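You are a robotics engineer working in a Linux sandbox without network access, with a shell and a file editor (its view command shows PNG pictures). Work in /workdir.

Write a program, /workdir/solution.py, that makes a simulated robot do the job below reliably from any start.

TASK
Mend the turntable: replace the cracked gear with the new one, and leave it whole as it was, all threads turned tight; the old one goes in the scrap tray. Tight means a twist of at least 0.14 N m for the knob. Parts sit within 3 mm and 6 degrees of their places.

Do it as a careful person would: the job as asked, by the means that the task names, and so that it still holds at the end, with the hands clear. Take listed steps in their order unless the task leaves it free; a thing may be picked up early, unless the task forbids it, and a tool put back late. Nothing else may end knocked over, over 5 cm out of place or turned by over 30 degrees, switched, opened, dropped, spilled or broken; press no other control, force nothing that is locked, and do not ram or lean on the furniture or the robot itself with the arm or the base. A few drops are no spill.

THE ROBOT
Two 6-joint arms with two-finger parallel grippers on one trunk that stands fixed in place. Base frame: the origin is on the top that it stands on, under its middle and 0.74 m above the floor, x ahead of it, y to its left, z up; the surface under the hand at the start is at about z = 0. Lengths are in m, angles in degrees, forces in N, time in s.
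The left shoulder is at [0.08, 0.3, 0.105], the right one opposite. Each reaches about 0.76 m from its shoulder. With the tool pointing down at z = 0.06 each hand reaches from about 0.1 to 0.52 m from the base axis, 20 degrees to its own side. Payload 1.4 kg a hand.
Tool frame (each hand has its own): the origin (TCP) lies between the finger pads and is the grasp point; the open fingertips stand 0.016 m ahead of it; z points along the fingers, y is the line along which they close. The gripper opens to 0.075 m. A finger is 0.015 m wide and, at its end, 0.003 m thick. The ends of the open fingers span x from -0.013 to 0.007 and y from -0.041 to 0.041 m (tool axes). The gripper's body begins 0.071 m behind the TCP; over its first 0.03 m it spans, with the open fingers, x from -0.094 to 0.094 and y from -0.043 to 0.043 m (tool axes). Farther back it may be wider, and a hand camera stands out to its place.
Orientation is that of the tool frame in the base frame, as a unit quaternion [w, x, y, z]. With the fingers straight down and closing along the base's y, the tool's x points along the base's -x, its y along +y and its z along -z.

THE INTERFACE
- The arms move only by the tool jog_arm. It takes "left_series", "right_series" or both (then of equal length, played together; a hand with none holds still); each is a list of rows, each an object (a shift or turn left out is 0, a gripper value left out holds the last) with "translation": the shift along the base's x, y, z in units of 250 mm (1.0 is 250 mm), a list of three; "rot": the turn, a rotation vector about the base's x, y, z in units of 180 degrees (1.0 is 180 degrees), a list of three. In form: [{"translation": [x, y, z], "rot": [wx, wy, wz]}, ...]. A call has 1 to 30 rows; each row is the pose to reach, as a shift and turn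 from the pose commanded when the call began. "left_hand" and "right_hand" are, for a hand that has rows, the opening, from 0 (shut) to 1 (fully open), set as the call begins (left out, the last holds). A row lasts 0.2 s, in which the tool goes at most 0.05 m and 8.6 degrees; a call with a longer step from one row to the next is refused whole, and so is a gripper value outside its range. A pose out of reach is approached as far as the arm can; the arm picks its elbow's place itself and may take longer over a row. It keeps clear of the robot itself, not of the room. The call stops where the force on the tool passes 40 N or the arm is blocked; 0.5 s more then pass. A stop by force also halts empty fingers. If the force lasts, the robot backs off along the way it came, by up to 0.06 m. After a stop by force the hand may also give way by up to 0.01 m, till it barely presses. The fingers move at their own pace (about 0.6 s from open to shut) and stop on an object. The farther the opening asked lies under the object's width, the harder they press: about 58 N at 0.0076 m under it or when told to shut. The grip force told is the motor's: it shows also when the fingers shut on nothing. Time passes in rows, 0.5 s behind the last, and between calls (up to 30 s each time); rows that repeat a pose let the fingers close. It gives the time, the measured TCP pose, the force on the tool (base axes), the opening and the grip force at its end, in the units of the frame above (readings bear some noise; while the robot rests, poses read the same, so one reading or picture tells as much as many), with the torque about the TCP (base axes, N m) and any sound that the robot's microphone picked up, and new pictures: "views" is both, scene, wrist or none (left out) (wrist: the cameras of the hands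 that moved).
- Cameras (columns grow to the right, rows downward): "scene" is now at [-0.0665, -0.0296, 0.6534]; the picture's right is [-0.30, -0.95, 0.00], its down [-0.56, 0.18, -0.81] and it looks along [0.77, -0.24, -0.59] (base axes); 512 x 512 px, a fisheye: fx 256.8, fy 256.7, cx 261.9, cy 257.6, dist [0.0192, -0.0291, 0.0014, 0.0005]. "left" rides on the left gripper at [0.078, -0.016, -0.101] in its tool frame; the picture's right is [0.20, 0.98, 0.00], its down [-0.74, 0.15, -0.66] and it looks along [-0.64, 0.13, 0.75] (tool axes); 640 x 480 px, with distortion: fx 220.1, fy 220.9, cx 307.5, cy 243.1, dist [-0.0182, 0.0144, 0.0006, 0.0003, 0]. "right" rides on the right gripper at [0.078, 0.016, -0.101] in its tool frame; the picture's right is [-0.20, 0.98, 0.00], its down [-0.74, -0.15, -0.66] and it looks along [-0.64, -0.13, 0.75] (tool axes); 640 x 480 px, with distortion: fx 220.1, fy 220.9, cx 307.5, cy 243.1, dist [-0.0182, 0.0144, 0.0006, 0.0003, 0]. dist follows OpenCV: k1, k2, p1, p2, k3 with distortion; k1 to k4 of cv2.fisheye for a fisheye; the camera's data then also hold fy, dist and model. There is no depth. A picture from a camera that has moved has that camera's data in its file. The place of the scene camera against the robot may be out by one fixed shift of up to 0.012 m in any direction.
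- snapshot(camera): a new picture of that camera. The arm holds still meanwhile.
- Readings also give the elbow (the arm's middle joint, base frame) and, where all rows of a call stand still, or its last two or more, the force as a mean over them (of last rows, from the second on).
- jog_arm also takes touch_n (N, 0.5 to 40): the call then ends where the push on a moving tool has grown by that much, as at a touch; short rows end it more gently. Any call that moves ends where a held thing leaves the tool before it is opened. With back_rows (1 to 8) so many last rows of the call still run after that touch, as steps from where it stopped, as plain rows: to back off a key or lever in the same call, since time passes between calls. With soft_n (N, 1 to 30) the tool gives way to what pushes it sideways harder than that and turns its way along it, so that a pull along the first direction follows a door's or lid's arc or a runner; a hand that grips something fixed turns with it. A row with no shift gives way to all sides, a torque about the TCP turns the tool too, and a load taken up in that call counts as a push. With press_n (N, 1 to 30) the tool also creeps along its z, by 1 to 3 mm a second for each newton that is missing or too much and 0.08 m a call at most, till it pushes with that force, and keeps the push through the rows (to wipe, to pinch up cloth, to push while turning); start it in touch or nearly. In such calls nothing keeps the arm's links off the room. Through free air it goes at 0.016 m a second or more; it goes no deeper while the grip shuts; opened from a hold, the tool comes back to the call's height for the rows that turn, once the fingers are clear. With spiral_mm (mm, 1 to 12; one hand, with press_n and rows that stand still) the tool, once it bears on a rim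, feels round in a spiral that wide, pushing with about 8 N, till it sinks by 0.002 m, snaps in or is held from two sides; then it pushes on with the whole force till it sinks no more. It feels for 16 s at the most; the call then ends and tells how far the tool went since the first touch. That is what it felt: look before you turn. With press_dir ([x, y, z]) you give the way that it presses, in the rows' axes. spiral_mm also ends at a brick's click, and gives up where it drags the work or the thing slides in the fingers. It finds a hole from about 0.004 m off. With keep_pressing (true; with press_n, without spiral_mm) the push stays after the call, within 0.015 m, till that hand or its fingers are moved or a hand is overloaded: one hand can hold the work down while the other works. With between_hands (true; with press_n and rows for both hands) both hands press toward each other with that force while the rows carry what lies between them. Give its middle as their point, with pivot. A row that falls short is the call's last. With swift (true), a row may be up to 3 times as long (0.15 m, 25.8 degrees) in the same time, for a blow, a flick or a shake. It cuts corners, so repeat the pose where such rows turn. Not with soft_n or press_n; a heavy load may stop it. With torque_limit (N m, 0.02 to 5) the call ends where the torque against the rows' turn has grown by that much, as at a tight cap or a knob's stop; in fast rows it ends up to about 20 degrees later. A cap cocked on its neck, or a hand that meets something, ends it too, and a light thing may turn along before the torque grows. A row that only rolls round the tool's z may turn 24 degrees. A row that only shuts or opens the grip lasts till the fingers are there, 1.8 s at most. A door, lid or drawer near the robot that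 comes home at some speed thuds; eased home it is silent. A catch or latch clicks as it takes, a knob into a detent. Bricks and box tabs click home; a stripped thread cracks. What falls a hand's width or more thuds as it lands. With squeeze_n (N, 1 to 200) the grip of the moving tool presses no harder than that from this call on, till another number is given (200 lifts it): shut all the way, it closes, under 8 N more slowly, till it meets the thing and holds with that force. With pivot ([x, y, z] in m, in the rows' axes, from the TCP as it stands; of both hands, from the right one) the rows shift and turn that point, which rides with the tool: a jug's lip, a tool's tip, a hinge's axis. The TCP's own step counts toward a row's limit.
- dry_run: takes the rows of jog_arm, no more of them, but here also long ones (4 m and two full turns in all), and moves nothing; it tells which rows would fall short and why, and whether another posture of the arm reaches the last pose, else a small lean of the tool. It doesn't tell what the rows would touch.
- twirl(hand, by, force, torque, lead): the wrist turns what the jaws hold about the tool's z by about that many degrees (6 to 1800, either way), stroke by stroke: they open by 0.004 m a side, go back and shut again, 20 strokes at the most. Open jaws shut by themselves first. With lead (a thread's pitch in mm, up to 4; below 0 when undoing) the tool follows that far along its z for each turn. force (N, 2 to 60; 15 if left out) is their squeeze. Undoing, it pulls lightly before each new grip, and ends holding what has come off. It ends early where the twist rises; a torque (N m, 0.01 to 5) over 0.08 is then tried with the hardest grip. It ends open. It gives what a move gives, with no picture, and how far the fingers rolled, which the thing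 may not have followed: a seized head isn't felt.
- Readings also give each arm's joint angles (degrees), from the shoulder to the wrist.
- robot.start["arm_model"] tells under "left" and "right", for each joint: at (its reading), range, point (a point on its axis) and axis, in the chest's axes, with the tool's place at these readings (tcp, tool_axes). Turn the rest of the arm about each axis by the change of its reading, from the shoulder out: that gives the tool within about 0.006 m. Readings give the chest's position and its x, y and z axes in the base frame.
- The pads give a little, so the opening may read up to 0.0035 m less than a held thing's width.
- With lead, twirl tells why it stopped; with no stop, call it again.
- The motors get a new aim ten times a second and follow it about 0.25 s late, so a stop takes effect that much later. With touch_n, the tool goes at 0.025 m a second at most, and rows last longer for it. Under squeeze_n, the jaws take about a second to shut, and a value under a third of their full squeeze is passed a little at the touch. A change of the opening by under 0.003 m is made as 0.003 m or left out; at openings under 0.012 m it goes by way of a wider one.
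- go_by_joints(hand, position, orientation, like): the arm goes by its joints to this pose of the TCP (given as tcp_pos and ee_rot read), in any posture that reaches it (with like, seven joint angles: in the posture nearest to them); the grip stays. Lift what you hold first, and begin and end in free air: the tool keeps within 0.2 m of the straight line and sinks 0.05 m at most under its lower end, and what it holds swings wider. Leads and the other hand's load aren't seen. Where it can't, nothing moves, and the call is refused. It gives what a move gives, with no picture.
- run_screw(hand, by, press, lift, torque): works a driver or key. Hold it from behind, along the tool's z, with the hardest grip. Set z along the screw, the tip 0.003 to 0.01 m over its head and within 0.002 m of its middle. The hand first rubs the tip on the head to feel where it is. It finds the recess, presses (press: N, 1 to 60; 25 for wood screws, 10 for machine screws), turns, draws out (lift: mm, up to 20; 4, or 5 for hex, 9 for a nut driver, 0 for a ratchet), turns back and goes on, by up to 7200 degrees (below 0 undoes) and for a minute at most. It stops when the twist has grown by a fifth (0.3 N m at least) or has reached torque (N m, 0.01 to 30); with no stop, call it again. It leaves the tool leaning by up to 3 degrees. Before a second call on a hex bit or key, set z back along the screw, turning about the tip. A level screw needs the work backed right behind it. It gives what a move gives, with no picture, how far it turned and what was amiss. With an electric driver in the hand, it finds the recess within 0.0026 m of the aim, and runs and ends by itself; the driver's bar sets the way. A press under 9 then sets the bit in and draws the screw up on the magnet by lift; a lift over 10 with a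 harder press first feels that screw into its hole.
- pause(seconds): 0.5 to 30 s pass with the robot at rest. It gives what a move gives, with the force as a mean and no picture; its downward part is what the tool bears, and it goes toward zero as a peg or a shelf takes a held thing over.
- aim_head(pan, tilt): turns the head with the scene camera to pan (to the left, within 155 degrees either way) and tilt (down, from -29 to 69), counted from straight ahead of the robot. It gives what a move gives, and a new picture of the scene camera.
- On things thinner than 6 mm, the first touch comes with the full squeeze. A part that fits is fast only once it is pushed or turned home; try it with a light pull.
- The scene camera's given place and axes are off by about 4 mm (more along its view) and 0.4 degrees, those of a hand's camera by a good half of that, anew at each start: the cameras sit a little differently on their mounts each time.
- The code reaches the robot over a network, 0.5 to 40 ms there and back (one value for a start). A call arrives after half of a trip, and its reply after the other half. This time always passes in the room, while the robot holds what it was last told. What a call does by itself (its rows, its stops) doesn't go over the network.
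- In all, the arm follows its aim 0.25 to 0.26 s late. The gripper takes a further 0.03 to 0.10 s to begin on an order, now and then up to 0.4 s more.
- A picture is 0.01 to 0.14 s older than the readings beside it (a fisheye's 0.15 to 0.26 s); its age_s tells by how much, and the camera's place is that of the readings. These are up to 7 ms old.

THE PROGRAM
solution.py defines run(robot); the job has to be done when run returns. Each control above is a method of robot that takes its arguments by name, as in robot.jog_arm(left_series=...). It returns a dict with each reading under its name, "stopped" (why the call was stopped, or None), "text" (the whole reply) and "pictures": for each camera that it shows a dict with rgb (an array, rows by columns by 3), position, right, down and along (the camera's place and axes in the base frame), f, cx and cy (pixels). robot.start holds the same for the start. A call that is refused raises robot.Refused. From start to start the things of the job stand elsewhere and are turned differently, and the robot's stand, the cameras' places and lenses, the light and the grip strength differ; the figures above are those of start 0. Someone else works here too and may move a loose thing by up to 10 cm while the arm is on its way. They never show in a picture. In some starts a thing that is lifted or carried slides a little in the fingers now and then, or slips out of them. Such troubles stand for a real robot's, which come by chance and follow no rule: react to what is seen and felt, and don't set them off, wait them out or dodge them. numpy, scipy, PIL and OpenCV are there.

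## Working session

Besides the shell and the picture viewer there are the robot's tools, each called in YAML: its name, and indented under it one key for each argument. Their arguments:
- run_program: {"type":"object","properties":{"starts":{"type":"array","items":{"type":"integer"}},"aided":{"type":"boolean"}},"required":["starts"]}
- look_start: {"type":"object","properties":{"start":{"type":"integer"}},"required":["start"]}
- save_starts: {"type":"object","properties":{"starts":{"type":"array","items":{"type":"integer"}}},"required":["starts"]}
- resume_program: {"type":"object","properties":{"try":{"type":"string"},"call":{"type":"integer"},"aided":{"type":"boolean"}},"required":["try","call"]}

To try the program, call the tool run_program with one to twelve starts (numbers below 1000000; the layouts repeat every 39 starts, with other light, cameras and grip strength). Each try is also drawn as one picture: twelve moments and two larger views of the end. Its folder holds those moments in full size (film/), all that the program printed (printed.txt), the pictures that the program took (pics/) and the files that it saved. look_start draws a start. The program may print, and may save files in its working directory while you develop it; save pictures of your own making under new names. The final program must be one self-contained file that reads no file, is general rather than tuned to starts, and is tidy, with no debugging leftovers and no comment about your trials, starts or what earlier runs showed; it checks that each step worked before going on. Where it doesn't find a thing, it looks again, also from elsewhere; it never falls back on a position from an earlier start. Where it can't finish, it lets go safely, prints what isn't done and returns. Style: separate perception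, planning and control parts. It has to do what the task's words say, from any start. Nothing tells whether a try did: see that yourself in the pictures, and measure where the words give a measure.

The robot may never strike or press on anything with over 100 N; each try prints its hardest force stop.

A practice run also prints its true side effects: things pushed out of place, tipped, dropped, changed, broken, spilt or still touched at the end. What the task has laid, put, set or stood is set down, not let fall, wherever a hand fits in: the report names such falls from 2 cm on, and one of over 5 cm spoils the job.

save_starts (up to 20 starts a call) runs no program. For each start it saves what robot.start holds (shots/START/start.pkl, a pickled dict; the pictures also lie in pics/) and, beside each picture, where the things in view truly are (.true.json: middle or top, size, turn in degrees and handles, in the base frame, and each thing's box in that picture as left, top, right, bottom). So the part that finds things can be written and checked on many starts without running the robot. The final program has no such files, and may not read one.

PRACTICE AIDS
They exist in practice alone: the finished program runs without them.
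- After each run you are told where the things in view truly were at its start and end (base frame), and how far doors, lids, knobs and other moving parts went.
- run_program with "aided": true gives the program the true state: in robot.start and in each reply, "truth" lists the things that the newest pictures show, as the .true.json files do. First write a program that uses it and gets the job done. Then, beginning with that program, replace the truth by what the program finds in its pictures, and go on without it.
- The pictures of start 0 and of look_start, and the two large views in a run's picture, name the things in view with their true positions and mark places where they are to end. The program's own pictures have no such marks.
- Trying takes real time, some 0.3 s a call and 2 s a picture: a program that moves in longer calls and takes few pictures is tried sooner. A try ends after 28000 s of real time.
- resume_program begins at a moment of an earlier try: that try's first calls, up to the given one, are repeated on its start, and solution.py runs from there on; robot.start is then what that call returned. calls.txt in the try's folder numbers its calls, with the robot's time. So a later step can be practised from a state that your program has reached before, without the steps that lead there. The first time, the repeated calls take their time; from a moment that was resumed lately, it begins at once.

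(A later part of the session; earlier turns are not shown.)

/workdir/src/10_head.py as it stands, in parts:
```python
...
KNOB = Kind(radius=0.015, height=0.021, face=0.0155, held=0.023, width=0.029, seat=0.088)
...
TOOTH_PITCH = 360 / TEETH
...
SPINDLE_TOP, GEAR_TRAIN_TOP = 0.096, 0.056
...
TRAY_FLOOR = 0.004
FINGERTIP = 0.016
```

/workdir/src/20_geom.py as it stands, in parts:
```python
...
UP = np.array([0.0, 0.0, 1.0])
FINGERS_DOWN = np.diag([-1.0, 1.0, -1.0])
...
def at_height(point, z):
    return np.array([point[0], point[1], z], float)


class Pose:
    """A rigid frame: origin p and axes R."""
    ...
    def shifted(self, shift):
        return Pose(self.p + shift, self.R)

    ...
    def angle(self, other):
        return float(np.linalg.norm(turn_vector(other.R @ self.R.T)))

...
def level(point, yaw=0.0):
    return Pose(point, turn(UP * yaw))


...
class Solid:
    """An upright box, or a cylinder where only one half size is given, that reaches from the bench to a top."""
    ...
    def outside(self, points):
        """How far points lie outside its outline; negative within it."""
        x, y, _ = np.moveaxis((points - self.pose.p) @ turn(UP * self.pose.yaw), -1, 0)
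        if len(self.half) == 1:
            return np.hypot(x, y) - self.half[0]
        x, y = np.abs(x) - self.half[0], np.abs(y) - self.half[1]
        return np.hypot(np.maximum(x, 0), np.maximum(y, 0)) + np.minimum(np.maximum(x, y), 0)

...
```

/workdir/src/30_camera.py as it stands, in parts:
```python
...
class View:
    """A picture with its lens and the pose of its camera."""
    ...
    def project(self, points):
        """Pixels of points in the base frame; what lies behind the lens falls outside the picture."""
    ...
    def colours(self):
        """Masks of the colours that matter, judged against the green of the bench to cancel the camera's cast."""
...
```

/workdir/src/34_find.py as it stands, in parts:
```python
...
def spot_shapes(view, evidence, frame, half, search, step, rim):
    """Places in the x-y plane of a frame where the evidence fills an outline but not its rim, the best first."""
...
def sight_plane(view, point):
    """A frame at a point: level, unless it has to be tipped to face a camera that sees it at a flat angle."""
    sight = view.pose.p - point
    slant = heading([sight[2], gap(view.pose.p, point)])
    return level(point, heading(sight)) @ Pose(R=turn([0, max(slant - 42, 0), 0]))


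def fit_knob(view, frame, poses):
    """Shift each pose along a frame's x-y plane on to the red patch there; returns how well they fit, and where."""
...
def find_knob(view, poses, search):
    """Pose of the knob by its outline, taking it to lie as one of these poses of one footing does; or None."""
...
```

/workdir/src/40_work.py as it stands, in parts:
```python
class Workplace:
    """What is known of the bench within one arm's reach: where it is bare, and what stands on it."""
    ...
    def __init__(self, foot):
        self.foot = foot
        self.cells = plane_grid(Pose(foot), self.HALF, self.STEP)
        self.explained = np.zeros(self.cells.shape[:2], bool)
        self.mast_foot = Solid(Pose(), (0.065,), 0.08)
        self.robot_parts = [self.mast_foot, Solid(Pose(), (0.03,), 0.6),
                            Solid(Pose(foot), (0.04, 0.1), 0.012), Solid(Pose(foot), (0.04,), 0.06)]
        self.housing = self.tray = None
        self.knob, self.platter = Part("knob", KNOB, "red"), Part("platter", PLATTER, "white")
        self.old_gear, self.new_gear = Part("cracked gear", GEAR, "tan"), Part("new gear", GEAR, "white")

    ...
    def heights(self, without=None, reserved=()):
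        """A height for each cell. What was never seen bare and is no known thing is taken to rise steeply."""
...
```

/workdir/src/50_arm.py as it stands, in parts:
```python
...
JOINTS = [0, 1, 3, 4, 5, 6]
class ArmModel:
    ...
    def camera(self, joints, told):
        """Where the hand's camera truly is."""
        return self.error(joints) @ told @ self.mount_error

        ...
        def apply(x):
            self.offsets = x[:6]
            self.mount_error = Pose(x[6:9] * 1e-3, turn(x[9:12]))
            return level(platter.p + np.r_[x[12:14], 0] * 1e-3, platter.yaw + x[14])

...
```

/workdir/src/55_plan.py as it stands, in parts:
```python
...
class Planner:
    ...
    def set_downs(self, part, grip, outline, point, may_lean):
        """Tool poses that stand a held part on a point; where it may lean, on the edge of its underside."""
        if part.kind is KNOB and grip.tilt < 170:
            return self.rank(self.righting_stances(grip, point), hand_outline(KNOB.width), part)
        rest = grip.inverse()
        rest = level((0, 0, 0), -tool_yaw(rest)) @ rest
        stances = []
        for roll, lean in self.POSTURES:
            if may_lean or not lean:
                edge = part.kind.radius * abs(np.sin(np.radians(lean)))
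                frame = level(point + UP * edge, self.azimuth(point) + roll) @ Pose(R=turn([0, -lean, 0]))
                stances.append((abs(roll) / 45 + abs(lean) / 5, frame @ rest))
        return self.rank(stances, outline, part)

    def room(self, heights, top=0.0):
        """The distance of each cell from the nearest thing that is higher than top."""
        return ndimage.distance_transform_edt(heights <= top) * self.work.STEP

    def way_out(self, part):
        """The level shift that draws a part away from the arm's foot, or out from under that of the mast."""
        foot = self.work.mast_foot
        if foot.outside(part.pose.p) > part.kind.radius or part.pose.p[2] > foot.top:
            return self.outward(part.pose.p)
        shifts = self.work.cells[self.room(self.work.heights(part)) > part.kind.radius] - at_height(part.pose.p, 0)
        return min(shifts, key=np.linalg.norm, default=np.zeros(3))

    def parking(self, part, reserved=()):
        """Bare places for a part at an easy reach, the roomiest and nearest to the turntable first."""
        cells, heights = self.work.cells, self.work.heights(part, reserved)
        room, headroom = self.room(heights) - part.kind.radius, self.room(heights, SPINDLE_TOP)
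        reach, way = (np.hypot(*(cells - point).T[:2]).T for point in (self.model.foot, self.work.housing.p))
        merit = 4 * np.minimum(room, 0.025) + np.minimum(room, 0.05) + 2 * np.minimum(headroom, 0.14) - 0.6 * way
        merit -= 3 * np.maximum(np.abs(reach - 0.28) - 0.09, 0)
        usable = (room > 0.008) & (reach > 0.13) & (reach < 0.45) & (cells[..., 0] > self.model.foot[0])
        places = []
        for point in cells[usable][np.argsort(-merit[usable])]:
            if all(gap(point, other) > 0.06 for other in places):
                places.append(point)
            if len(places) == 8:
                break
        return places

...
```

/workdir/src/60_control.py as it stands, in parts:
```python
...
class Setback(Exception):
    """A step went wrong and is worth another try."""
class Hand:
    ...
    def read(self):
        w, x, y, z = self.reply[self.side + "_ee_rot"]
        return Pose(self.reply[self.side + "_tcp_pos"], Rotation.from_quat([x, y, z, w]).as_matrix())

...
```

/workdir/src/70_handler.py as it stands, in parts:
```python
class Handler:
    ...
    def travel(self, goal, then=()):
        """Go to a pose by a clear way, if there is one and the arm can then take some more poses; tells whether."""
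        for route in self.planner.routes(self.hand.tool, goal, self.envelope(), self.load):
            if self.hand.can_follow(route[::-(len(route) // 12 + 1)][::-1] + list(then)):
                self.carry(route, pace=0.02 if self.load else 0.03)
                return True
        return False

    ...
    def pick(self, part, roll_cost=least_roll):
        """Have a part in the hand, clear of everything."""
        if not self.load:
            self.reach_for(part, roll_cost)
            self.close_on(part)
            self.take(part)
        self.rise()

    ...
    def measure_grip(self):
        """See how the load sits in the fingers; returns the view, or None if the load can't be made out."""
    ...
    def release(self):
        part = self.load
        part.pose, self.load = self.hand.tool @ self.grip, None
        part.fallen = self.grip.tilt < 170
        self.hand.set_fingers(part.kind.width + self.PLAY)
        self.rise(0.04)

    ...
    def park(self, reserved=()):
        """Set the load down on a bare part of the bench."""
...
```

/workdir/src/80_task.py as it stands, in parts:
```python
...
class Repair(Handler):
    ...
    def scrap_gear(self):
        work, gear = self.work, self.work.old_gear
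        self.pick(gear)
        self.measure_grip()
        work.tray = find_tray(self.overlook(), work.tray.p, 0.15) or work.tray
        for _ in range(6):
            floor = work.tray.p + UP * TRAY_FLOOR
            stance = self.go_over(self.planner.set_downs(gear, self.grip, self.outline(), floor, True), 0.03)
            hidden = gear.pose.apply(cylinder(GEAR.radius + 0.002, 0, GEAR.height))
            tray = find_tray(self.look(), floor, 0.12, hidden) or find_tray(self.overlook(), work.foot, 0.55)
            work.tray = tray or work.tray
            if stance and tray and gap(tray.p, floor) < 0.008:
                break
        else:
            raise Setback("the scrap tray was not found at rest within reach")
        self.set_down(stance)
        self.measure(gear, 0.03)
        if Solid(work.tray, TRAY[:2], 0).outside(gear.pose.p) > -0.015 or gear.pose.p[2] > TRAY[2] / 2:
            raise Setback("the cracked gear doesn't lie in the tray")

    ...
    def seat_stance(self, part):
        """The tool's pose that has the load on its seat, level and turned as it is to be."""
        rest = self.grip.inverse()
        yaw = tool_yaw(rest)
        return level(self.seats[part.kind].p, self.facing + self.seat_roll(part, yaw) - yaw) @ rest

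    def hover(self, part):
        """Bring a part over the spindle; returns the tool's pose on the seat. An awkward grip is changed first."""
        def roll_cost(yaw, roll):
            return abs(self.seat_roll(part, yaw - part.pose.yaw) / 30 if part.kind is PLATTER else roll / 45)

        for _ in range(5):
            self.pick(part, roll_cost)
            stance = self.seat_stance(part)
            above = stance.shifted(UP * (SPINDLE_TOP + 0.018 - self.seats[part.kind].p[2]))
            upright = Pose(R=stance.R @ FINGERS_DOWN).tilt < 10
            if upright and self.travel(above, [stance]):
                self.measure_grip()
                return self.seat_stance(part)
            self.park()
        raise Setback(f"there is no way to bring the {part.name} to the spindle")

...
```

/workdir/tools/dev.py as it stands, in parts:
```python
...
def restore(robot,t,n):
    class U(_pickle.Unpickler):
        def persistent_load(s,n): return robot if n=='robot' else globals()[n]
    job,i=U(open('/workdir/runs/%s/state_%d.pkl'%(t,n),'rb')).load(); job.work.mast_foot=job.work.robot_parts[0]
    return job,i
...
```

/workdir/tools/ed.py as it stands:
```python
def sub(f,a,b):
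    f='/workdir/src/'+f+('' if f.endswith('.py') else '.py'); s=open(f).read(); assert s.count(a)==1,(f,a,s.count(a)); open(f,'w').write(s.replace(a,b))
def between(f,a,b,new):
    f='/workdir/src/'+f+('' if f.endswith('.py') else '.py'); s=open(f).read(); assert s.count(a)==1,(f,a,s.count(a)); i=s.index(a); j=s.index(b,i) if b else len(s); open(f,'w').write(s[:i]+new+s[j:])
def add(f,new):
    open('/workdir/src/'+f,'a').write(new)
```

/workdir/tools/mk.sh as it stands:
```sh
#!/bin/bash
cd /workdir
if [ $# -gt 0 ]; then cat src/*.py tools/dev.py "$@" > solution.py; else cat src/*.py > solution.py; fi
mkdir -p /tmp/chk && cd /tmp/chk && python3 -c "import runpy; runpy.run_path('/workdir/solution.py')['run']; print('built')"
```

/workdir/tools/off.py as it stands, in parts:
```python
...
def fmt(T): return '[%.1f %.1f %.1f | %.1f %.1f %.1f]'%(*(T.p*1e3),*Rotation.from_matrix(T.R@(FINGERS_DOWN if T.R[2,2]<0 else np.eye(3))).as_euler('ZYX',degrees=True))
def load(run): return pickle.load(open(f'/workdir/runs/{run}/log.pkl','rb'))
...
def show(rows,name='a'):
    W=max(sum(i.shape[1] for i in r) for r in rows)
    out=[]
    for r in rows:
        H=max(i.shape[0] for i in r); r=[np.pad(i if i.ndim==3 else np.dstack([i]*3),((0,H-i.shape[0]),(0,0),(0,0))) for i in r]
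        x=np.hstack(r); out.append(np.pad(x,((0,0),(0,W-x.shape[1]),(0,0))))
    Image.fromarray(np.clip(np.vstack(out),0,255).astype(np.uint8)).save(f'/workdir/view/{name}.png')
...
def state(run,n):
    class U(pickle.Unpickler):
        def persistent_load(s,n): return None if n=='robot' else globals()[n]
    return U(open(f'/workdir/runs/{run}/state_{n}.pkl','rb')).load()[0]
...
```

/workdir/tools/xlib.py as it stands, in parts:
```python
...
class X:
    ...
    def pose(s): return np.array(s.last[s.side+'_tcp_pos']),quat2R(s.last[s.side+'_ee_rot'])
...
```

```bash
cd /workdir && python3 - <<'EOF'
exec(open('tools/ed.py').read())
sub('40_work','''        self.mast_foot = Solid(Pose(), (0.065,), 0.08)
        self.robot_parts = [self.mast_foot, Solid(Pose(), (0.03,), 0.6),
                            Solid(Pose(foot), (0.04, 0.1), 0.012), Solid(Pose(foot), (0.04,), 0.06)]
''','''        mast_foot, shoulder = Solid(Pose(), (0.065,), 0.08), Solid(Pose(foot), (0.085,), 0.08)
        self.overhangs = [mast_foot, shoulder]
        self.robot_parts = [mast_foot, Solid(Pose(), (0.03,), 0.6),
                            Solid(Pose(foot), (0.04, 0.1), 0.012), Solid(Pose(foot), (0.04,), 0.06)]
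''')
between('55_plan','    def way_out(self, part):','    def parking(','''    def way_out(self, part):
        """The level shift that draws a part out from under the arm's shoulder or the foot of the mast."""
        point, overhangs = part.pose.p, self.work.overhangs
        if all(solid.outside(point) > part.kind.radius or point[2] > solid.top for solid in overhangs):
            return np.zeros(3)
        clear = self.work.cells[self.room(self.work.heights(part, overhangs)) > part.kind.radius]
        return min(clear - at_height(point, 0), key=np.linalg.norm, default=np.zeros(3))

''')
sub('55_plan','''self.work.heights(part, reserved)
''','''self.work.heights(part, [*reserved, *self.work.overhangs])
''')
sub('55_plan','''(room > 0.008) & (reach > 0.13) & (reach < 0.45)''','''(room > 0.008) & (reach > 0.13) & (reach < 0.45)''')
between('80_task','''        for _ in range(5):
            self.pick(part, roll_cost)''','''        raise Setback(f"there is no way to bring''','''        for _ in range(6):
            self.pick(part, roll_cost)
            self.measure_grip()
            stance = self.seat_stance(part)
            above = stance.shifted(UP * (SPINDLE_TOP + 0.018 - self.seats[part.kind].p[2]))
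            upright = Pose(R=stance.R @ FINGERS_DOWN).tilt < 10
            if not (upright and self.travel(above, [stance])):
                self.park()
                continue
            self.measure_grip()
            if self.seat_stance(part).angle(stance) < TOOTH_PITCH / 2:
                return self.seat_stance(part)
''')
s=open('tools/dev.py').read().replace("; job.work.mast_foot=job.work.robot_parts[0]","; job.work.overhangs=Workplace(job.work.foot).overhangs"); open('tools/dev.py','w').write(s)
EOF
grep -n "mast_foot" src/*; for d in runs/04[58]_* runs/050_*; do awk '/STEP screw/{f=1} f' $d/dev.txt | grep -oE "Mz -?[0-9.]+" | cut -c4- | sort -g | tail -1; done | sort -g | tr '\n' ' '; grep -l "crack\b\|cracks\|strip" runs/0[45]*/dev.txt | head -3; grep -ohE "(sound|heard)[^;]{0,40}" runs/0[45]*/dev.txt | sort | uniq -c
```

```text
src/40_work.py:11:        mast_foot, shoulder = Solid(Pose(), (0.065,), 0.08), Solid(Pose(foot), (0.085,), 0.08)
src/40_work.py:12:        self.overhangs = [mast_foot, shoulder]
src/40_work.py:13:        self.robot_parts = [mast_foot, Solid(Pose(), (0.03,), 0.6),
0.41 0.44 0.44 0.45 0.46 0.47 0.47 0.48 0.49 0.5 0.5 0.51 0.52 0.53 0.53 0.54 0.54 0.55 0.55 0.55 0.57 0.58 0.58 0.59 0.59 0.6 0.6 0.6 0.61 0.61 0.61 0.64 0.65 0.68 0.7 0.77 runs/041_start149/dev.txt
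runs/043_start149/dev.txt
runs/044_start149/dev.txt
```

```bash
cd /workdir && python3 - <<'EOF'
exec(open('tools/ed.py').read())
between('80_task','''        for _ in range(6):
            self.pick(part, roll_cost)''','''        raise Setback(f"there is no way to bring''','''        for _ in range(6):
            self.pick(part, roll_cost)
            self.measure_grip()
            stance, tilt = self.seat_stance(part), self.grip.tilt
            above = stance.shifted(UP * (SPINDLE_TOP + 0.018 - self.seats[part.kind].p[2]))
            if not (tilt > self.SQUARE and self.travel(above, [stance])):
                self.park()
                continue
            self.measure_grip()
            if abs(self.grip.tilt - tilt) < 4:
                return self.seat_stance(part)
''')
sub('80_task','tilt > self.SQUARE','tilt > SQUARE_GRIP')
sub('55_plan','part.kind is KNOB and grip.tilt < 170','part.kind is KNOB and grip.tilt < SQUARE_GRIP')
sub('70_handler','self.grip.tilt < 170','self.grip.tilt < SQUARE_GRIP')
sub('10_head','''FINGERTIP = 0.016
''','''FINGERTIP = 0.016
SQUARE_GRIP = 170    # the least angle between the z axes of the tool and of a part that sits square in the fingers
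''')
EOF
grep -n "170" src/*; python3 tools/lint.py; tools/mk.sh tools/x6.py
```

```text
src/10_head.py:47:SQUARE_GRIP = 170    # the least angle between the z axes of the tool and of a part that sits square in the fingers
undefined set() set()
unused [] []
long [] lines 1610
built
```

run_program:
  starts: [188,149,196,198,199,200,201,204,205,206,207,208]
  aided: true

```text
start 188: the program ran to its end; ended at 410 s after 325 calls; force stops 0; side effects: none; picture: runs/051_start188/film.png
truly, at the start (base frame, m): new gear middle [0.141, 0.238, 0.01], turned 2.0 degrees; marker platter middle [0.277, 0.4, 0.077], turned -90.0 degrees; knob middle [0.277, 0.4, 0.098], turned -90.0 degrees; scrap tray top [0.329, 0.214, 0.004], turned -88.0 degrees; slotted cover middle [0.392, -0.28, 0.004], turned -88.0 degrees; leaflet middle [0.596, -0.28, 0.133], turned -90.0 degrees; gripper finger middle [0.377, -0.115, 0.043], turned -100.0 degrees; toothed rack middle [0.302, -0.484, 0.017], turned 95.0 degrees; servo middle [0.215, -0.12, 0.025], turned -78.0 degrees; rubber pad middle [0.367, -0.035, 0.012], turned -75.0 degrees; toothed rack middle [0.282, -0.076, 0.017], turned -85.0 degrees; leaflet middle [0.484, 0.512, 0.133], turned -90.0 degrees; pinion middle [0.217, -0.04, 0.009], turned 0.0 degrees; scrap tray middle [0.329, 0.214, 0.014], turned -88.0 degrees
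truly, at the end (base frame, m): marker platter middle [0.277, 0.4, 0.077], turned -90.0 degrees; knob middle [0.277, 0.4, 0.098], turned 53.0 degrees; cracked gear middle [0.331, 0.214, 0.014], turned -118.0 degrees; scrap tray top [0.329, 0.214, 0.004], turned -88.0 degrees; slotted cover middle [0.392, -0.28, 0.004], turned -88.0 degrees; scrap tray middle [0.329, 0.214, 0.014], turned -88.0 degrees; leaflet middle [0.596, -0.28, 0.133], turned -90.0 degrees; gripper finger middle [0.377, -0.115, 0.043], turned -100.0 degrees; toothed rack middle [0.302, -0.484, 0.017], turned 95.0 degrees; leaflet middle [0.484, 0.512, 0.133], turned -90.0 degrees; servo middle [0.215, -0.12, 0.025], turned -78.0 degrees; rubber pad middle [0.367, -0.035, 0.012], turned -75.0 degrees; toothed rack middle [0.282, -0.076, 0.017], turned -85.0 degrees; pinion middle [0.217, -0.04, 0.009], turned 0.0 degrees
Trouble at 'put the cracked gear in the scrap tray': the cracked gear slipped out of the fingers.
The turntable is mended.

start 149: the program ran to its end; ended at 398 s after 317 calls; force stops 0; side effects: none; picture: runs/051_start149/film.png
truly, at the start (base frame, m): new gear middle [0.141, 0.238, 0.01], turned 2.0 degrees; marker platter middle [0.277, 0.4, 0.077], turned -90.0 degrees; knob middle [0.277, 0.4, 0.098], turned -90.0 degrees; scrap tray top [0.329, 0.214, 0.004], turned -88.0 degrees; slotted cover middle [0.392, -0.28, 0.004], turned -88.0 degrees; scrap tray middle [0.329, 0.214, 0.014], turned -88.0 degrees; leaflet middle [0.596, -0.28, 0.133], turned -90.0 degrees; gripper finger middle [0.377, -0.115, 0.043], turned -100.0 degrees; toothed rack middle [0.302, -0.484, 0.017], turned 95.0 degrees; servo middle [0.215, -0.12, 0.025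], turned -78.0 degrees; leaflet middle [0.484, 0.512, 0.133], turned -90.0 degrees; rubber pad middle [0.367, -0.035, 0.012], turned -75.0 degrees; toothed rack middle [0.282, -0.076, 0.017], turned -85.0 degrees; pinion middle [0.217, -0.04, 0.009], turned 0.0 degrees
truly, at the end (base frame, m): marker platter middle [0.277, 0.4, 0.077], turned -90.0 degrees; knob middle [0.277, 0.4, 0.098], turned 47.0 degrees; cracked gear middle [0.337, 0.208, 0.014], turned -152.0 degrees; scrap tray top [0.329, 0.214, 0.004], turned -88.0 degrees; slotted cover middle [0.392, -0.28, 0.004], turned -88.0 degrees; scrap tray middle [0.329, 0.214, 0.014], turned -88.0 degrees; leaflet middle [0.596, -0.28, 0.133], turned -90.0 degrees; gripper finger middle [0.377, -0.115, 0.043], turned -100.0 degrees; toothed rack middle [0.302, -0.484, 0.017], turned 95.0 degrees; leaflet middle [0.484, 0.512, 0.133], turned -90.0 degrees; servo middle [0.215, -0.12, 0.025], turned -78.0 degrees; rubber pad middle [0.367, -0.035, 0.012], turned -75.0 degrees; toothed rack middle [0.282, -0.076, 0.017], turned -85.0 degrees; pinion middle [0.217, -0.04, 0.009], turned 0.0 degrees
Trouble at 'put the cracked gear in the scrap tray': the cracked gear slipped out of the fingers.
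The turntable is mended.

start 196: the program ran to its end; ended at 408 s after 315 calls; force stops 0; side effects: none; picture: runs/051_start196/film.png
truly, at the start (base frame, m): new gear middle [0.146, -0.233, 0.01], turned -109.0 degrees; marker platter middle [0.277, -0.1, 0.077], turned -90.0 degrees; knob middle [0.277, -0.1, 0.098], turned -90.0 degrees; scrap tray top [0.368, -0.288, 0.004], turned -109.0 degrees; scrap tray middle [0.368, -0.288, 0.014], turned -109.0 degrees; leaflet middle [0.566, -0.125, 0.133], turned -95.0 degrees; rubber pad middle [0.367, -0.535, 0.012], turned -75.0 degrees; toothed rack middle [0.282, -0.576, 0.017], turned -85.0 degrees; pinion middle [0.217, -0.54, 0.009], turned 0.0 degrees; gripper finger middle [0.377, -0.615, 0.043], turned -100.0 degrees; servo middle [0.215, -0.62, 0.025], turned -78.0 degrees
truly, at the end (base frame, m): idler wheel middle [0.277, -0.136, 0.047], turned -90.0 degrees; marker platter middle [0.277, -0.1, 0.077], turned -90.0 degrees; knob middle [0.277, -0.1, 0.098], turned 77.0 degrees; cracked gear middle [0.371, -0.29, 0.014], turned -133.0 degrees; scrap tray top [0.368, -0.288, 0.004], turned -109.0 degrees; scrap tray middle [0.368, -0.288, 0.014], turned -109.0 degrees; rubber pad middle [0.367, -0.535, 0.012], turned -75.0 degrees; pinion middle [0.217, -0.54, 0.009], turned 0.0 degrees; toothed rack middle [0.282, -0.576, 0.017], turned -85.0 degrees; leaflet middle [0.566, -0.125, 0.133], turned -95.0 degrees; gripper finger middle [0.377, -0.615, 0.043], turned -100.0 degrees; servo middle [0.215, -0.62, 0.025], turned -78.0 degrees
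The turntable is mended.

start 198: the program ran to its end; ended at 406 s after 359 calls; force stops 0; side effects: none; picture: runs/051_start198/film.png
truly, at the start (base frame, m): new gear middle [0.258, -0.307, 0.01], turned -74.0 degrees; marker platter middle [0.277, -0.1, 0.077], turned -90.0 degrees; knob middle [0.277, -0.1, 0.098], turned -90.0 degrees; scrap tray top [0.371, -0.312, 0.004], turned -87.0 degrees; scrap tray middle [0.371, -0.312, 0.014], turned -87.0 degrees; leaflet middle [0.567, -0.188, 0.133], turned -83.0 degrees; rubber pad middle [0.367, -0.535, 0.012], turned -75.0 degrees; toothed rack middle [0.282, -0.576, 0.017], turned -85.0 degrees; pinion middle [0.217, -0.54, 0.009], turned 0.0 degrees; gripper finger middle [0.377, -0.615, 0.043], turned -100.0 degrees; servo middle [0.215, -0.62, 0.025], turned -78.0 degrees
truly, at the end (base frame, m): idler wheel middle [0.277, -0.136, 0.047], turned -91.0 degrees; new gear middle [0.277, -0.1, 0.056], turned -20.0 degrees; marker platter middle [0.094, -0.036, 0.011], turned -81.0 degrees; knob middle [0.195, 0.047, 0.011], turned -9.0 degrees; cracked gear middle [0.374, -0.315, 0.014], turned -117.0 degrees; scrap tray top [0.371, -0.312, 0.004], turned -87.0 degrees; scrap tray middle [0.371, -0.312, 0.014], turned -87.0 degrees; rubber pad middle [0.367, -0.535, 0.012], turned -75.0 degrees; leaflet middle [0.567, -0.188, 0.133], turned -83.0 degrees; pinion middle [0.217, -0.54, 0.009], turned 0.0 degrees; toothed rack middle [0.282, -0.576, 0.017], turned -85.0 degrees; gripper finger middle [0.377, -0.615, 0.043], turned -100.0 degrees; servo middle [0.215, -0.62, 0.025], turned -78.0 degrees
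Trouble at 'put the cracked gear in the scrap tray': the cracked gear slipped out of the fingers.
Trouble at 'fit the platter': the platter was not found at rest within reach.
Trouble at 'fit the platter': the platter was not found at rest within reach.
Trouble at 'fit the platter': the platter was not found at rest within reach.
Trouble at 'fit the platter': the platter was not found at rest within reach.
Trouble at 'fit the platter': the platter was not found at rest within reach.
Trouble at 'fit the platter': the platter was not found at rest within reach.
Not done: fit the platter, screw the knob on tight, check the turntable.

start 199: the program ran to its end; ended at 657 s after 814 calls; force stops 0; side effects: none; picture: runs/051_start199/film.png
truly, at the start (base frame, m): new gear middle [0.369, -0.099, 0.01], turned -174.0 degrees; marker platter middle [0.227, -0.1, 0.077], turned -90.0 degrees; knob middle [0.227, -0.1, 0.098], turned -90.0 degrees; scrap tray top [0.309, -0.319, 0.004], turned -71.0 degrees; scrap tray middle [0.309, -0.319, 0.014], turned -71.0 degrees; leaflet middle [0.537, -0.207, 0.133], turned -87.0 degrees; rubber pad middle [0.317, -0.535, 0.012], turned -75.0 degrees; gripper finger middle [0.327, -0.615, 0.043], turned -100.0 degrees; toothed rack middle [0.232, -0.576, 0.017], turned -85.0 degrees; pinion middle [0.167, -0.54, 0.009], turned 0.0 degrees; servo middle [0.165, -0.62, 0.025], turned -78.0 degrees
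truly, at the end (base frame, m): idler wheel middle [0.227, -0.136, 0.047], turned -90.0 degrees; marker platter middle [0.227, -0.1, 0.077], turned -90.0 degrees; knob middle [0.12, -0.116, 0.011], turned 93.0 degrees; cracked gear middle [0.309, -0.321, 0.014], turned -147.0 degrees; scrap tray top [0.308, -0.319, 0.004], turned -71.0 degrees; scrap tray middle [0.308, -0.319, 0.014], turned -71.0 degrees; leaflet middle [0.537, -0.207, 0.133], turned -87.0 degrees; rubber pad middle [0.317, -0.535, 0.012], turned -75.0 degrees; toothed rack middle [0.232, -0.576, 0.017], turned -85.0 degrees; pinion middle [0.167, -0.54, 0.009], turned 0.0 degrees; gripper finger middle [0.327, -0.615, 0.043], turned -100.0 degrees; servo middle [0.165, -0.62, 0.025], turned -78.0 degrees
Trouble at 'screw the knob on tight': the knob was not found at rest within reach.
Trouble at 'screw the knob on tight': the knob was not found at rest within reach.
Trouble at 'screw the knob on tight': the knob was not found at rest within reach.
Trouble at 'screw the knob on tight': the knob was not found at rest within reach.
Trouble at 'screw the knob on tight': the knob was not found at rest within reach.
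Trouble at 'screw the knob on tight': the knob was not found at rest within reach.
Not done: screw the knob on tight, check the turntable.

start 200: the program ran to its end; ended at 389 s after 288 calls; force stops 0; side effects: none; picture: runs/051_start200/film.png
truly, at the start (base frame, m): new gear middle [0.303, -0.28, 0.01], turned 138.0 degrees; marker platter middle [0.277, -0.1, 0.077], turned -90.0 degrees; knob middle [0.277, -0.1, 0.098], turned -90.0 degrees; scrap tray top [0.436, -0.301, 0.004], turned -67.0 degrees; scrap tray middle [0.436, -0.301, 0.014], turned -67.0 degrees; rubber pad middle [0.367, -0.535, 0.012], turned -75.0 degrees; leaflet middle [0.518, 0.003, 0.133], turned -91.0 degrees; toothed rack middle [0.282, -0.576, 0.017], turned -85.0 degrees; pinion middle [0.217, -0.54, 0.009], turned 0.0 degrees; gripper finger middle [0.377, -0.615, 0.043], turned -100.0 degrees; servo middle [0.215, -0.62, 0.025], turned -78.0 degrees
truly, at the end (base frame, m): idler wheel middle [0.277, -0.136, 0.047], turned -90.0 degrees; marker platter middle [0.277, -0.1, 0.077], turned -90.0 degrees; knob middle [0.277, -0.1, 0.098], turned 63.0 degrees; cracked gear middle [0.44, -0.305, 0.014], turned -148.0 degrees; scrap tray top [0.436, -0.301, 0.004], turned -67.0 degrees; scrap tray middle [0.436, -0.301, 0.014], turned -67.0 degrees; rubber pad middle [0.367, -0.535, 0.012], turned -75.0 degrees; pinion middle [0.217, -0.54, 0.009], turned 0.0 degrees; toothed rack middle [0.282, -0.576, 0.017], turned -85.0 degrees; leaflet middle [0.518, 0.003, 0.133], turned -91.0 degrees; gripper finger middle [0.377, -0.615, 0.043], turned -100.0 degrees; servo middle [0.215, -0.62, 0.025], turned -78.0 degrees
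The turntable is mended.

start 201: the program ran to its end; ended at 391 s after 281 calls; force stops 0; side effects: none; picture: runs/051_start201/film.png
truly, at the start (base frame, m): new gear middle [0.278, -0.373, 0.01], turned 117.0 degrees; marker platter middle [0.267, -0.158, 0.077], turned -45.0 degrees; knob middle [0.267, -0.158, 0.098], turned -45.0 degrees; scrap tray top [0.485, -0.244, 0.004], turned -45.0 degrees; scrap tray middle [0.485, -0.244, 0.014], turned -45.0 degrees; pinion middle [0.535, -0.511, 0.009], turned 45.0 degrees; rubber pad middle [0.638, -0.402, 0.012], turned -30.0 degrees; leaflet middle [0.375, 0.086, 0.133], turned -39.0 degrees; servo middle [0.591, -0.569, 0.025], turned -33.0 degrees; gripper finger middle [0.701, -0.451, 0.043], turned -55.0 degrees
truly, at the end (base frame, m): marker platter middle [0.267, -0.158, 0.077], turned -45.0 degrees; knob middle [0.267, -0.158, 0.098], turned 103.0 degrees; cracked gear middle [0.489, -0.241, 0.014], turned -70.0 degrees; scrap tray top [0.485, -0.244, 0.004], turned -45.0 degrees; scrap tray middle [0.485, -0.244, 0.014], turned -45.0 degrees; leaflet middle [0.375, 0.086, 0.133], turned -39.0 degrees; rubber pad middle [0.638, -0.402, 0.012], turned -30.0 degrees; servo middle [0.591, -0.569, 0.025], turned -33.0 degrees
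The turntable is mended.

start 204: the program ran to its end; ended at 400 s after 286 calls; force stops 0; side effects: none; picture: runs/051_start204/film.png
truly, at the start (base frame, m): new gear middle [0.218, -0.227, 0.01], turned -14.0 degrees; marker platter middle [0.277, -0.1, 0.077], turned -90.0 degrees; knob middle [0.277, -0.1, 0.098], turned -90.0 degrees; scrap tray top [0.307, -0.385, 0.004], turned -7.0 degrees; scrap tray middle [0.307, -0.385, 0.014], turned -7.0 degrees; leaflet middle [0.593, -0.123, 0.133], turned -84.0 degrees; rubber pad middle [0.367, -0.535, 0.012], turned -75.0 degrees; toothed rack middle [0.282, -0.576, 0.017], turned -85.0 degrees; pinion middle [0.217, -0.54, 0.009], turned 0.0 degrees; gripper finger middle [0.377, -0.615, 0.043], turned -100.0 degrees; servo middle [0.215, -0.62, 0.025], turned -78.0 degrees
truly, at the end (base frame, m): idler wheel middle [0.277, -0.136, 0.047], turned -90.0 degrees; marker platter middle [0.277, -0.1, 0.077], turned -92.0 degrees; knob middle [0.277, -0.1, 0.098], turned 43.0 degrees; cracked gear middle [0.308, -0.391, 0.014], turned -170.0 degrees; scrap tray top [0.306, -0.385, 0.004], turned -7.0 degrees; scrap tray middle [0.306, -0.385, 0.014], turned -7.0 degrees; rubber pad middle [0.367, -0.535, 0.012], turned -75.0 degrees; pinion middle [0.217, -0.54, 0.009], turned 0.0 degrees; toothed rack middle [0.282, -0.576, 0.017], turned -85.0 degrees; leaflet middle [0.593, -0.123, 0.133], turned -84.0 degrees; gripper finger middle [0.377, -0.615, 0.043], turned -100.0 degrees; servo middle [0.215, -0.62, 0.025], turned -78.0 degrees
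The turntable is mended.

start 205: the program ran to its end; ended at 386 s after 284 calls; force stops 0; side effects: none; picture: runs/051_start205/film.png
truly, at the start (base frame, m): new gear middle [0.274, -0.381, 0.01], turned 72.0 degrees; marker platter middle [0.267, -0.158, 0.077], turned -45.0 degrees; knob middle [0.267, -0.158, 0.098], turned -45.0 degrees; scrap tray top [0.413, -0.304, 0.004], turned -66.0 degrees; scrap tray middle [0.413, -0.304, 0.014], turned -66.0 degrees; pinion middle [0.535, -0.511, 0.009], turned 45.0 degrees; rubber pad middle [0.638, -0.402, 0.012], turned -30.0 degrees; leaflet middle [0.52, -0.004, 0.133], turned -52.0 degrees; servo middle [0.591, -0.569, 0.025], turned -33.0 degrees; gripper finger middle [0.701, -0.451, 0.043], turned -55.0 degrees
truly, at the end (base frame, m): marker platter middle [0.266, -0.158, 0.077], turned -46.0 degrees; knob middle [0.267, -0.158, 0.098], turned 102.0 degrees; cracked gear middle [0.417, -0.304, 0.014], turned -94.0 degrees; scrap tray top [0.413, -0.304, 0.004], turned -66.0 degrees; scrap tray middle [0.413, -0.304, 0.014], turned -66.0 degrees; leaflet middle [0.52, -0.004, 0.133], turned -52.0 degrees; rubber pad middle [0.638, -0.402, 0.012], turned -30.0 degrees; servo middle [0.591, -0.569, 0.025], turned -33.0 degrees
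The turntable is mended.

start 206: the program ran to its end; ended at 374 s after 279 calls; force stops 0; side effects: none; picture: runs/051_start206/film.png
truly, at the start (base frame, m): new gear middle [0.291, -0.388, 0.01], turned -155.0 degrees; marker platter middle [0.267, -0.158, 0.077], turned -45.0 degrees; knob middle [0.267, -0.158, 0.098], turned -45.0 degrees; scrap tray top [0.434, -0.333, 0.004], turned -158.0 degrees; scrap tray middle [0.434, -0.333, 0.014], turned -158.0 degrees; pinion middle [0.535, -0.511, 0.009], turned 45.0 degrees; rubber pad middle [0.638, -0.402, 0.012], turned -30.0 degrees; leaflet middle [0.556, -0.051, 0.133], turned -64.0 degrees; servo middle [0.591, -0.569, 0.025], turned -33.0 degrees; gripper finger middle [0.701, -0.451, 0.043], turned -55.0 degrees
truly, at the end (base frame, m): marker platter middle [0.267, -0.158, 0.077], turned -45.0 degrees; knob middle [0.267, -0.158, 0.098], turned 108.0 degrees; cracked gear middle [0.44, -0.332, 0.014], turned -85.0 degrees; scrap tray top [0.434, -0.333, 0.004], turned -158.0 degrees; scrap tray middle [0.434, -0.333, 0.014], turned -158.0 degrees; leaflet middle [0.556, -0.051, 0.133], turned -64.0 degrees; pinion middle [0.535, -0.511, 0.009], turned 45.0 degrees; rubber pad middle [0.638, -0.402, 0.012], turned -30.0 degrees; servo middle [0.591, -0.569, 0.025], turned -33.0 degrees
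The turntable is mended.

start 207: the program ran to its end; ended at 388 s after 290 calls; force stops 0; side effects: none; picture: runs/051_start207/film.png
truly, at the start (base frame, m): new gear middle [0.127, -0.187, 0.01], turned 117.0 degrees; marker platter middle [0.277, -0.1, 0.077], turned -90.0 degrees; knob middle [0.277, -0.1, 0.098], turned -90.0 degrees; scrap tray top [0.308, -0.297, 0.004], turned -98.0 degrees; scrap tray middle [0.308, -0.297, 0.014], turned -98.0 degrees; leaflet middle [0.54, -0.207, 0.133], turned -82.0 degrees; rubber pad middle [0.367, -0.535, 0.012], turned -75.0 degrees; toothed rack middle [0.282, -0.576, 0.017], turned -85.0 degrees; pinion middle [0.217, -0.54, 0.009], turned 0.0 degrees; gripper finger middle [0.377, -0.615, 0.043], turned -100.0 degrees; servo middle [0.215, -0.62, 0.025], turned -78.0 degrees
truly, at the end (base frame, m): idler wheel middle [0.277, -0.136, 0.047], turned -90.0 degrees; marker platter middle [0.277, -0.1, 0.077], turned -90.0 degrees; knob middle [0.277, -0.1, 0.098], turned 44.0 degrees; cracked gear middle [0.308, -0.298, 0.014], turned -132.0 degrees; scrap tray top [0.308, -0.297, 0.004], turned -98.0 degrees; scrap tray middle [0.308, -0.297, 0.014], turned -98.0 degrees; leaflet middle [0.54, -0.207, 0.133], turned -82.0 degrees; rubber pad middle [0.367, -0.535, 0.012], turned -75.0 degrees; pinion middle [0.217, -0.54, 0.009], turned 0.0 degrees; toothed rack middle [0.282, -0.576, 0.017], turned -85.0 degrees; gripper finger middle [0.377, -0.615, 0.043], turned -100.0 degrees; servo middle [0.215, -0.62, 0.025], turned -78.0 degrees
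The turntable is mended.

start 208: the program ran to its end; ended at 381 s after 299 calls; force stops 0; side effects: none; picture: runs/051_start208/film.png
truly, at the start (base frame, m): new gear middle [0.16, 0.218, 0.01], turned -36.0 degrees; marker platter middle [0.277, 0.4, 0.077], turned -90.0 degrees; knob middle [0.277, 0.4, 0.098], turned -90.0 degrees; scrap tray top [0.328, 0.188, 0.004], turned -78.0 degrees; slotted cover middle [0.392, -0.28, 0.004], turned -88.0 degrees; leaflet middle [0.596, -0.28, 0.133], turned -90.0 degrees; gripper finger middle [0.377, -0.115, 0.043], turned -100.0 degrees; toothed rack middle [0.302, -0.484, 0.017], turned 95.0 degrees; servo middle [0.215, -0.12, 0.025], turned -78.0 degrees; rubber pad middle [0.367, -0.035, 0.012], turned -75.0 degrees; toothed rack middle [0.282, -0.076, 0.017], turned -85.0 degrees; pinion middle [0.217, -0.04, 0.009], turned 0.0 degrees; leaflet middle [0.541, 0.465, 0.133], turned -95.0 degrees; scrap tray middle [0.328, 0.188, 0.014], turned -78.0 degrees
truly, at the end (base frame, m): marker platter middle [0.277, 0.4, 0.077], turned -90.0 degrees; knob middle [0.277, 0.4, 0.098], turned 52.0 degrees; cracked gear middle [0.328, 0.188, 0.014], turned -151.0 degrees; scrap tray top [0.328, 0.188, 0.004], turned -78.0 degrees; slotted cover middle [0.392, -0.28, 0.004], turned -88.0 degrees; scrap tray middle [0.328, 0.188, 0.014], turned -78.0 degrees; leaflet middle [0.596, -0.28, 0.133], turned -90.0 degrees; gripper finger middle [0.377, -0.115, 0.043], turned -100.0 degrees; toothed rack middle [0.302, -0.484, 0.017], turned 95.0 degrees; servo middle [0.215, -0.12, 0.025], turned -78.0 degrees; rubber pad middle [0.367, -0.035, 0.012], turned -75.0 degrees; toothed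 rack middle [0.282, -0.076, 0.017], turned -85.0 degrees; leaflet middle [0.541, 0.465, 0.133], turned -95.0 degrees; pinion middle [0.217, -0.04, 0.009], turned 0.0 degrees
The turntable is mended.
```

```bash
cd /workdir && for s in 188 149 198; do awk '/STEP grip the cracked/{f=1} /SETBACK/{if(f)exit} f' runs/051_start$s/dev.txt | grep -v "CHECKPOINT\|every row is in\|^> knob\|>> STEP" | tail -4| cut -c1-170; echo; done; echo 198; grep "measure platter" runs/051_start198/dev.txt | head -4 | cut -c1-150;  awk '/STEP fit the platter/{f=1} /SETBACK/{if(f)exit} f' runs/051_start198/dev.txt | cut -c1-210 | head -16
```

```text
> measure cracked gear True [274.6 394.6 46.2 | 5.3 -0.1 0.0] ([0.277, 0.4, 0.056], -90.0, 0)
  #147 188.7s series=6 [272.7 405.0 71.5 | 35.9 -0.9 2.4] F [1.6, 1.5, 5.1] Mz -0.06 w 38.6 0.0
  #148 189.7s series=1 hand=0.0 [272.9 404.5 71.5 | 36.0 -0.8 2.4] F [1.8, 0.4, 6.5] Mz -0.05 w 20.7 54.7
  #149 192.1s series=9 touch_n=25 [276.3 405.7 97.9 | 35.9 -1.1 2.5] F [3.6, 3.4, 0.4] Mz -0.08 w 7.6 54.8 stopped in row 6: TOUCH; aim on line

  #144 185.4s series=6 [272.8 400.5 73.8 | 49.9 -2.0 2.1] F [-0.3, 1.0, 2.4] Mz -0.07 w 38.5 0.1
  #145 187.2s series=6 [271.5 400.4 72.9 | 50.4 -1.9 2.7] F [-1.2, -0.5, 2.6] Mz -0.07 w 38.5 0.0
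  #146 188.1s series=1 hand=0.0 [271.4 400.5 73.0 | 50.3 -2.0 2.9] F [-3.5, 1.0, 2.1] Mz -0.04 w 20.6 55.4
  #147 190.1s series=9 touch_n=25 [273.0 403.4 89.7 | 50.7 -2.1 3.4] F [-2.4, -0.1, 0.6] Mz 0.05 w 7.6 55.2 stopped in row 5: TOUCH; aim on line

> measure cracked gear True [272.6 -102.5 46.9 | 6.5 -0.2 0.0] ([0.277, -0.1, 0.056], -90.0, 0)
  #145 185.4s series=6 [274.1 -95.5 75.7 | 44.9 -1.3 1.8] F [-1.0, 0.2, 2.5] Mz -0.07 w 38.2 0.1
  #146 186.3s series=1 hand=0.0 [274.6 -96.0 75.8 | 44.9 -1.1 1.8] F [-3.9, -2.7, 0.0] Mz -0.06 w 20.7 51.1
  #147 188.9s series=9 touch_n=25 [276.9 -94.9 122.0 | 45.0 -1.4 1.9] F [0.3, 0.5, -3.2] Mz -0.08 w 0.0 38.9 stopped in row 7: the held thing left the tool; the commanded

198
> measure platter True [273.6 -103.8 66.5 | -0.4 0.1 -0.1] ([0.277, -0.1, 0.077], -90.0, 0)
> measure platter True [274.4 -103.4 66.3 | -0.5 -0.1 0.1] ([0.277, -0.1, 0.077], -90.0, 0)
> measure platter True [114.6 -115.4 0.9 | 9.2 0.2 0.0] ([0.118, -0.113, 0.011], -80.0, 0)
> measure platter True [91.4 -37.3 0.9 | 8.5 0.2 0.2] ([0.094, -0.036, 0.011], -81.0, 0)
>> STEP fit the platter 196 243s
>> CHECKPOINT 196 7
  #197 244.3s series=1 hand=0.747 [275.9 -95.5 124.6 | 52.1 -2.9 1.7] F [-0.6, -0.3, 0.7] Mz 0.0 w 56.6 0.0
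  #198 dry_run every row is in reach
  #199 246.8s series=8 [113.4 -110.6 68.0 | 61.3 0.1 2.3] F [1.7, 4.2, 1.1] Mz 0.06 w 56.6 0.0
> measure platter True [91.4 -37.3 0.9 | 8.5 0.2 0.2] ([0.094, -0.036, 0.011], -81.0, 0)
  #201 247.6s series=1 hand=0.747 [113.4 -110.5 67.9 | 61.3 0.1 2.3] F [2.7, 4.0, 1.1] Mz 0.06 w 56.6 0.1
  #204 dry_run every row is in reach
  #205 253.2s series=13 [306.5 -296.5 139.9 | 2.0 -1.5 1.8] F [-5.6, 0.3, -2.1] Mz -0.06 w 56.6 0.0
  #208 254.5s series=1 hand=0.747 [305.7 -296.5 140.4 | 2.0 -1.3 1.8] F [-5.1, 0.5, -2.4] Mz -0.07 w 56.6 0.1
  #209 dry_run every row is in reach
  #210 258.4s series=7 [263.7 -438.6 140.1 | -32.4 -1.1 1.6] F [-1.7, 1.7, -2.8] Mz -0.05 w 56.6 0.1
  #213 dry_run every row is in reach
  #214 262.1s series=12 [258.6 -155.4 140.1 | 37.0 -1.1 2.1] F [2.9, 3.3, 0.5] Mz -0.05 w 56.6 0.0
  #217 dry_run every row is in reach
  #218 264.7s series=7 [138.6 -66.7 139.9 | 72.3 -1.1 1.9] F [-0.4, -1.3, -2.6] Mz -0.09 w 56.6 0.0
```

```bash
cd /workdir && echo 199; grep "measure knob" runs/051_start199/dev.txt | head -4 | cut -c1-150;  awk '/STEP screw/{f=1} /SETBACK/{if(f)exit} f' runs/051_start199/dev.txt | grep -v "every row" | cut -c1-150 | head -24
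```

```text
199
> measure knob True [220.6 -98.8 88.0 | 0.0 0.0 0.0] ([0.227, -0.1, 0.098], -90.0, 0)
> measure knob True [220.1 -98.7 88.0 | 0.0 0.0 0.0] ([0.227, -0.1, 0.098], -90.0, 0)
> measure knob True [114.3 -115.9 1.0 | 179.8 0.2 0.5] ([0.12, -0.116, 0.011], 93.0, 0)
> measure knob True [114.5 -115.2 1.0 | 179.8 0.2 0.5] ([0.12, -0.116, 0.011], 93.0, 0)
>> STEP screw the knob on tight 203 263s
>> CHECKPOINT 203 8
  #204 263.8s series=1 hand=0.6 [226.9 -95.7 129.4 | 49.8 -1.8 -0.1] F [-0.3, -1.3, -2.2] Mz 0.01 w 44.9 0.1
  #206 268.5s series=19 [118.2 -109.9 68.1 | 176.7 0.6 -1.5] F [0.0, 4.3, 1.0] Mz -0.03 w 44.9 0.1
> measure knob True [114.5 -115.2 1.0 | 179.8 0.2 0.5] ([0.12, -0.116, 0.011], 93.0, 0)
  #208 269.6s series=3 [117.2 -108.1 44.2 | 177.2 0.8 -1.9] F [0.2, 0.5, 2.7] Mz -0.02 w 44.9 0.1
> measure knob False [114.5 -115.2 1.0 | 179.8 0.2 0.5] ([0.12, -0.116, 0.011], 93.0, 0)
  #210 270.9s series=3 [117.0 -108.3 72.9 | 177.4 0.6 -2.2] F [0.5, 0.4, -2.9] Mz -0.02 w 44.9 0.0
  #211 271.6s series=1 hand=0.6 [116.9 -108.7 73.1 | 177.2 0.6 -2.1] F [0.3, 0.2, -2.1] Mz -0.02 w 44.9 0.1
  #213 272.8s series=2 [116.6 -109.5 68.8 | 177.5 0.8 -1.7] F [1.5, -1.4, 1.4] Mz -0.01 w 44.9 0.1
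> measure knob True [114.8 -115.6 1.0 | 179.8 0.2 0.5] ([0.12, -0.116, 0.011], 93.0, 0)
  #215 273.9s series=3 [116.8 -109.5 44.0 | 177.4 0.8 -1.6] F [0.8, 0.3, 2.2] Mz -0.04 w 44.9 0.1
> measure knob False [114.8 -115.6 1.0 | 179.8 0.2 0.5] ([0.12, -0.116, 0.011], 93.0, 0)
  #217 275.2s series=3 [116.9 -108.3 73.2 | 177.5 0.8 -2.0] F [-0.3, 0.2, -2.6] Mz -0.03 w 44.9 0.1
  #218 275.9s series=1 hand=0.6 [117.3 -109.0 73.7 | 177.4 0.8 -1.9] F [0.5, 1.1, -2.6] Mz -0.08 w 44.9 0.0
  #220 277.1s series=2 [118.0 -108.7 68.9 | 177.2 0.8 -1.7] F [-1.7, 0.4, 2.5] Mz -0.07 w 44.9 0.1
> measure knob True [115.9 -115.9 1.0 | 179.8 0.2 0.5] ([0.12, -0.116, 0.011], 93.0, 0)
  #222 278.2s series=3 [118.6 -109.1 42.9 | 177.4 0.8 -1.5] F [-1.2, 0.0, 2.3] Mz -0.07 w 44.9 0.0
> measure knob False [115.9 -115.9 1.0 | 179.8 0.2 0.5] ([0.12, -0.116, 0.011], 93.0, 0)
  #224 279.4s series=3 [117.5 -107.3 70.6 | 177.6 0.9 -2.0] F [0.5, -3.9, -2.1] Mz 0.01 w 44.9 0.0
  #225 280.1s series=1 hand=0.6 [117.4 -108.3 70.6 | 177.6 0.9 -1.7] F [-0.9, -3.0, -2.2] Mz 0.03 w 44.9 0.0
  #227 281.3s series=2 [117.9 -108.8 67.8 | 177.5 1.0 -1.7] F [0.8, -0.4, 3.0] Mz 0.08 w 44.9 0.0
> measure knob True [115.1 -116.0 1.0 | 179.8 0.2 0.5] ([0.12, -0.116, 0.011], 93.0, 0)
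  #229 282.5s series=3 [117.4 -108.5 43.1 | 177.6 1.1 -1.6] F [0.4, -0.1, 2.5] Mz 0.07 w 44.9 0.1
```

```bash
cd /workdir && cat > /tmp/a.py <<'EOF'
exec(open('tools/off.py').read())
run='051_start199'; L=load(run); job=state(run,203); m=job.hand.model
ims=[]
for i in (207,209):
    r=L[i-1][2]; q=np.array(r['right_joint angles'])[JOINTS]
    v=View(L[i][2]['pictures']['right']); v.pose=m.camera(q,v.told)
    k=level([0.1145,-0.1152,0.001])
    u=v.project(k.apply(UP*KNOB.face)).astype(int)
    fr=sight_plane(v,k.apply(UP*KNOB.face))
    ev=v.colours['red']-0.5*v.colours['bench']
    sp=spot_shapes(v,ev,fr,(KNOB.radius,),0.015,0.002,0.016)
    print(i,u,[(round(float(s),2),fmt(p)) for s,p in sp],fit_knob(v,fr,[k]),find_knob(v,[k],0.015))
    c=lambda im: cv2.resize(im[u[1]-70:u[1]+70,u[0]-70:u[0]+70],None,fx=2,fy=2,interpolation=cv2.INTER_NEAREST)
    ims+=[c(v.rgb),c(v.colours['red']*255)]
show([ims])
EOF
python3 /tmp/a.py
```

```text
207 [304 191] [(1.21, '[112.6 -114.7 16.5 | -15.0 0.0 0.0]')] (array([0.7532]), array([[ 0.1144, -0.115 ,  0.001 ]])) <__main__.Pose object at 0x7fcff4ae9b50>
209 [305 207] [(1.04, '[110.1 -116.2 16.5 | -14.1 0.0 0.0]')] (array([0.6368]), array([[ 0.111 , -0.1168,  0.001 ]])) None
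```

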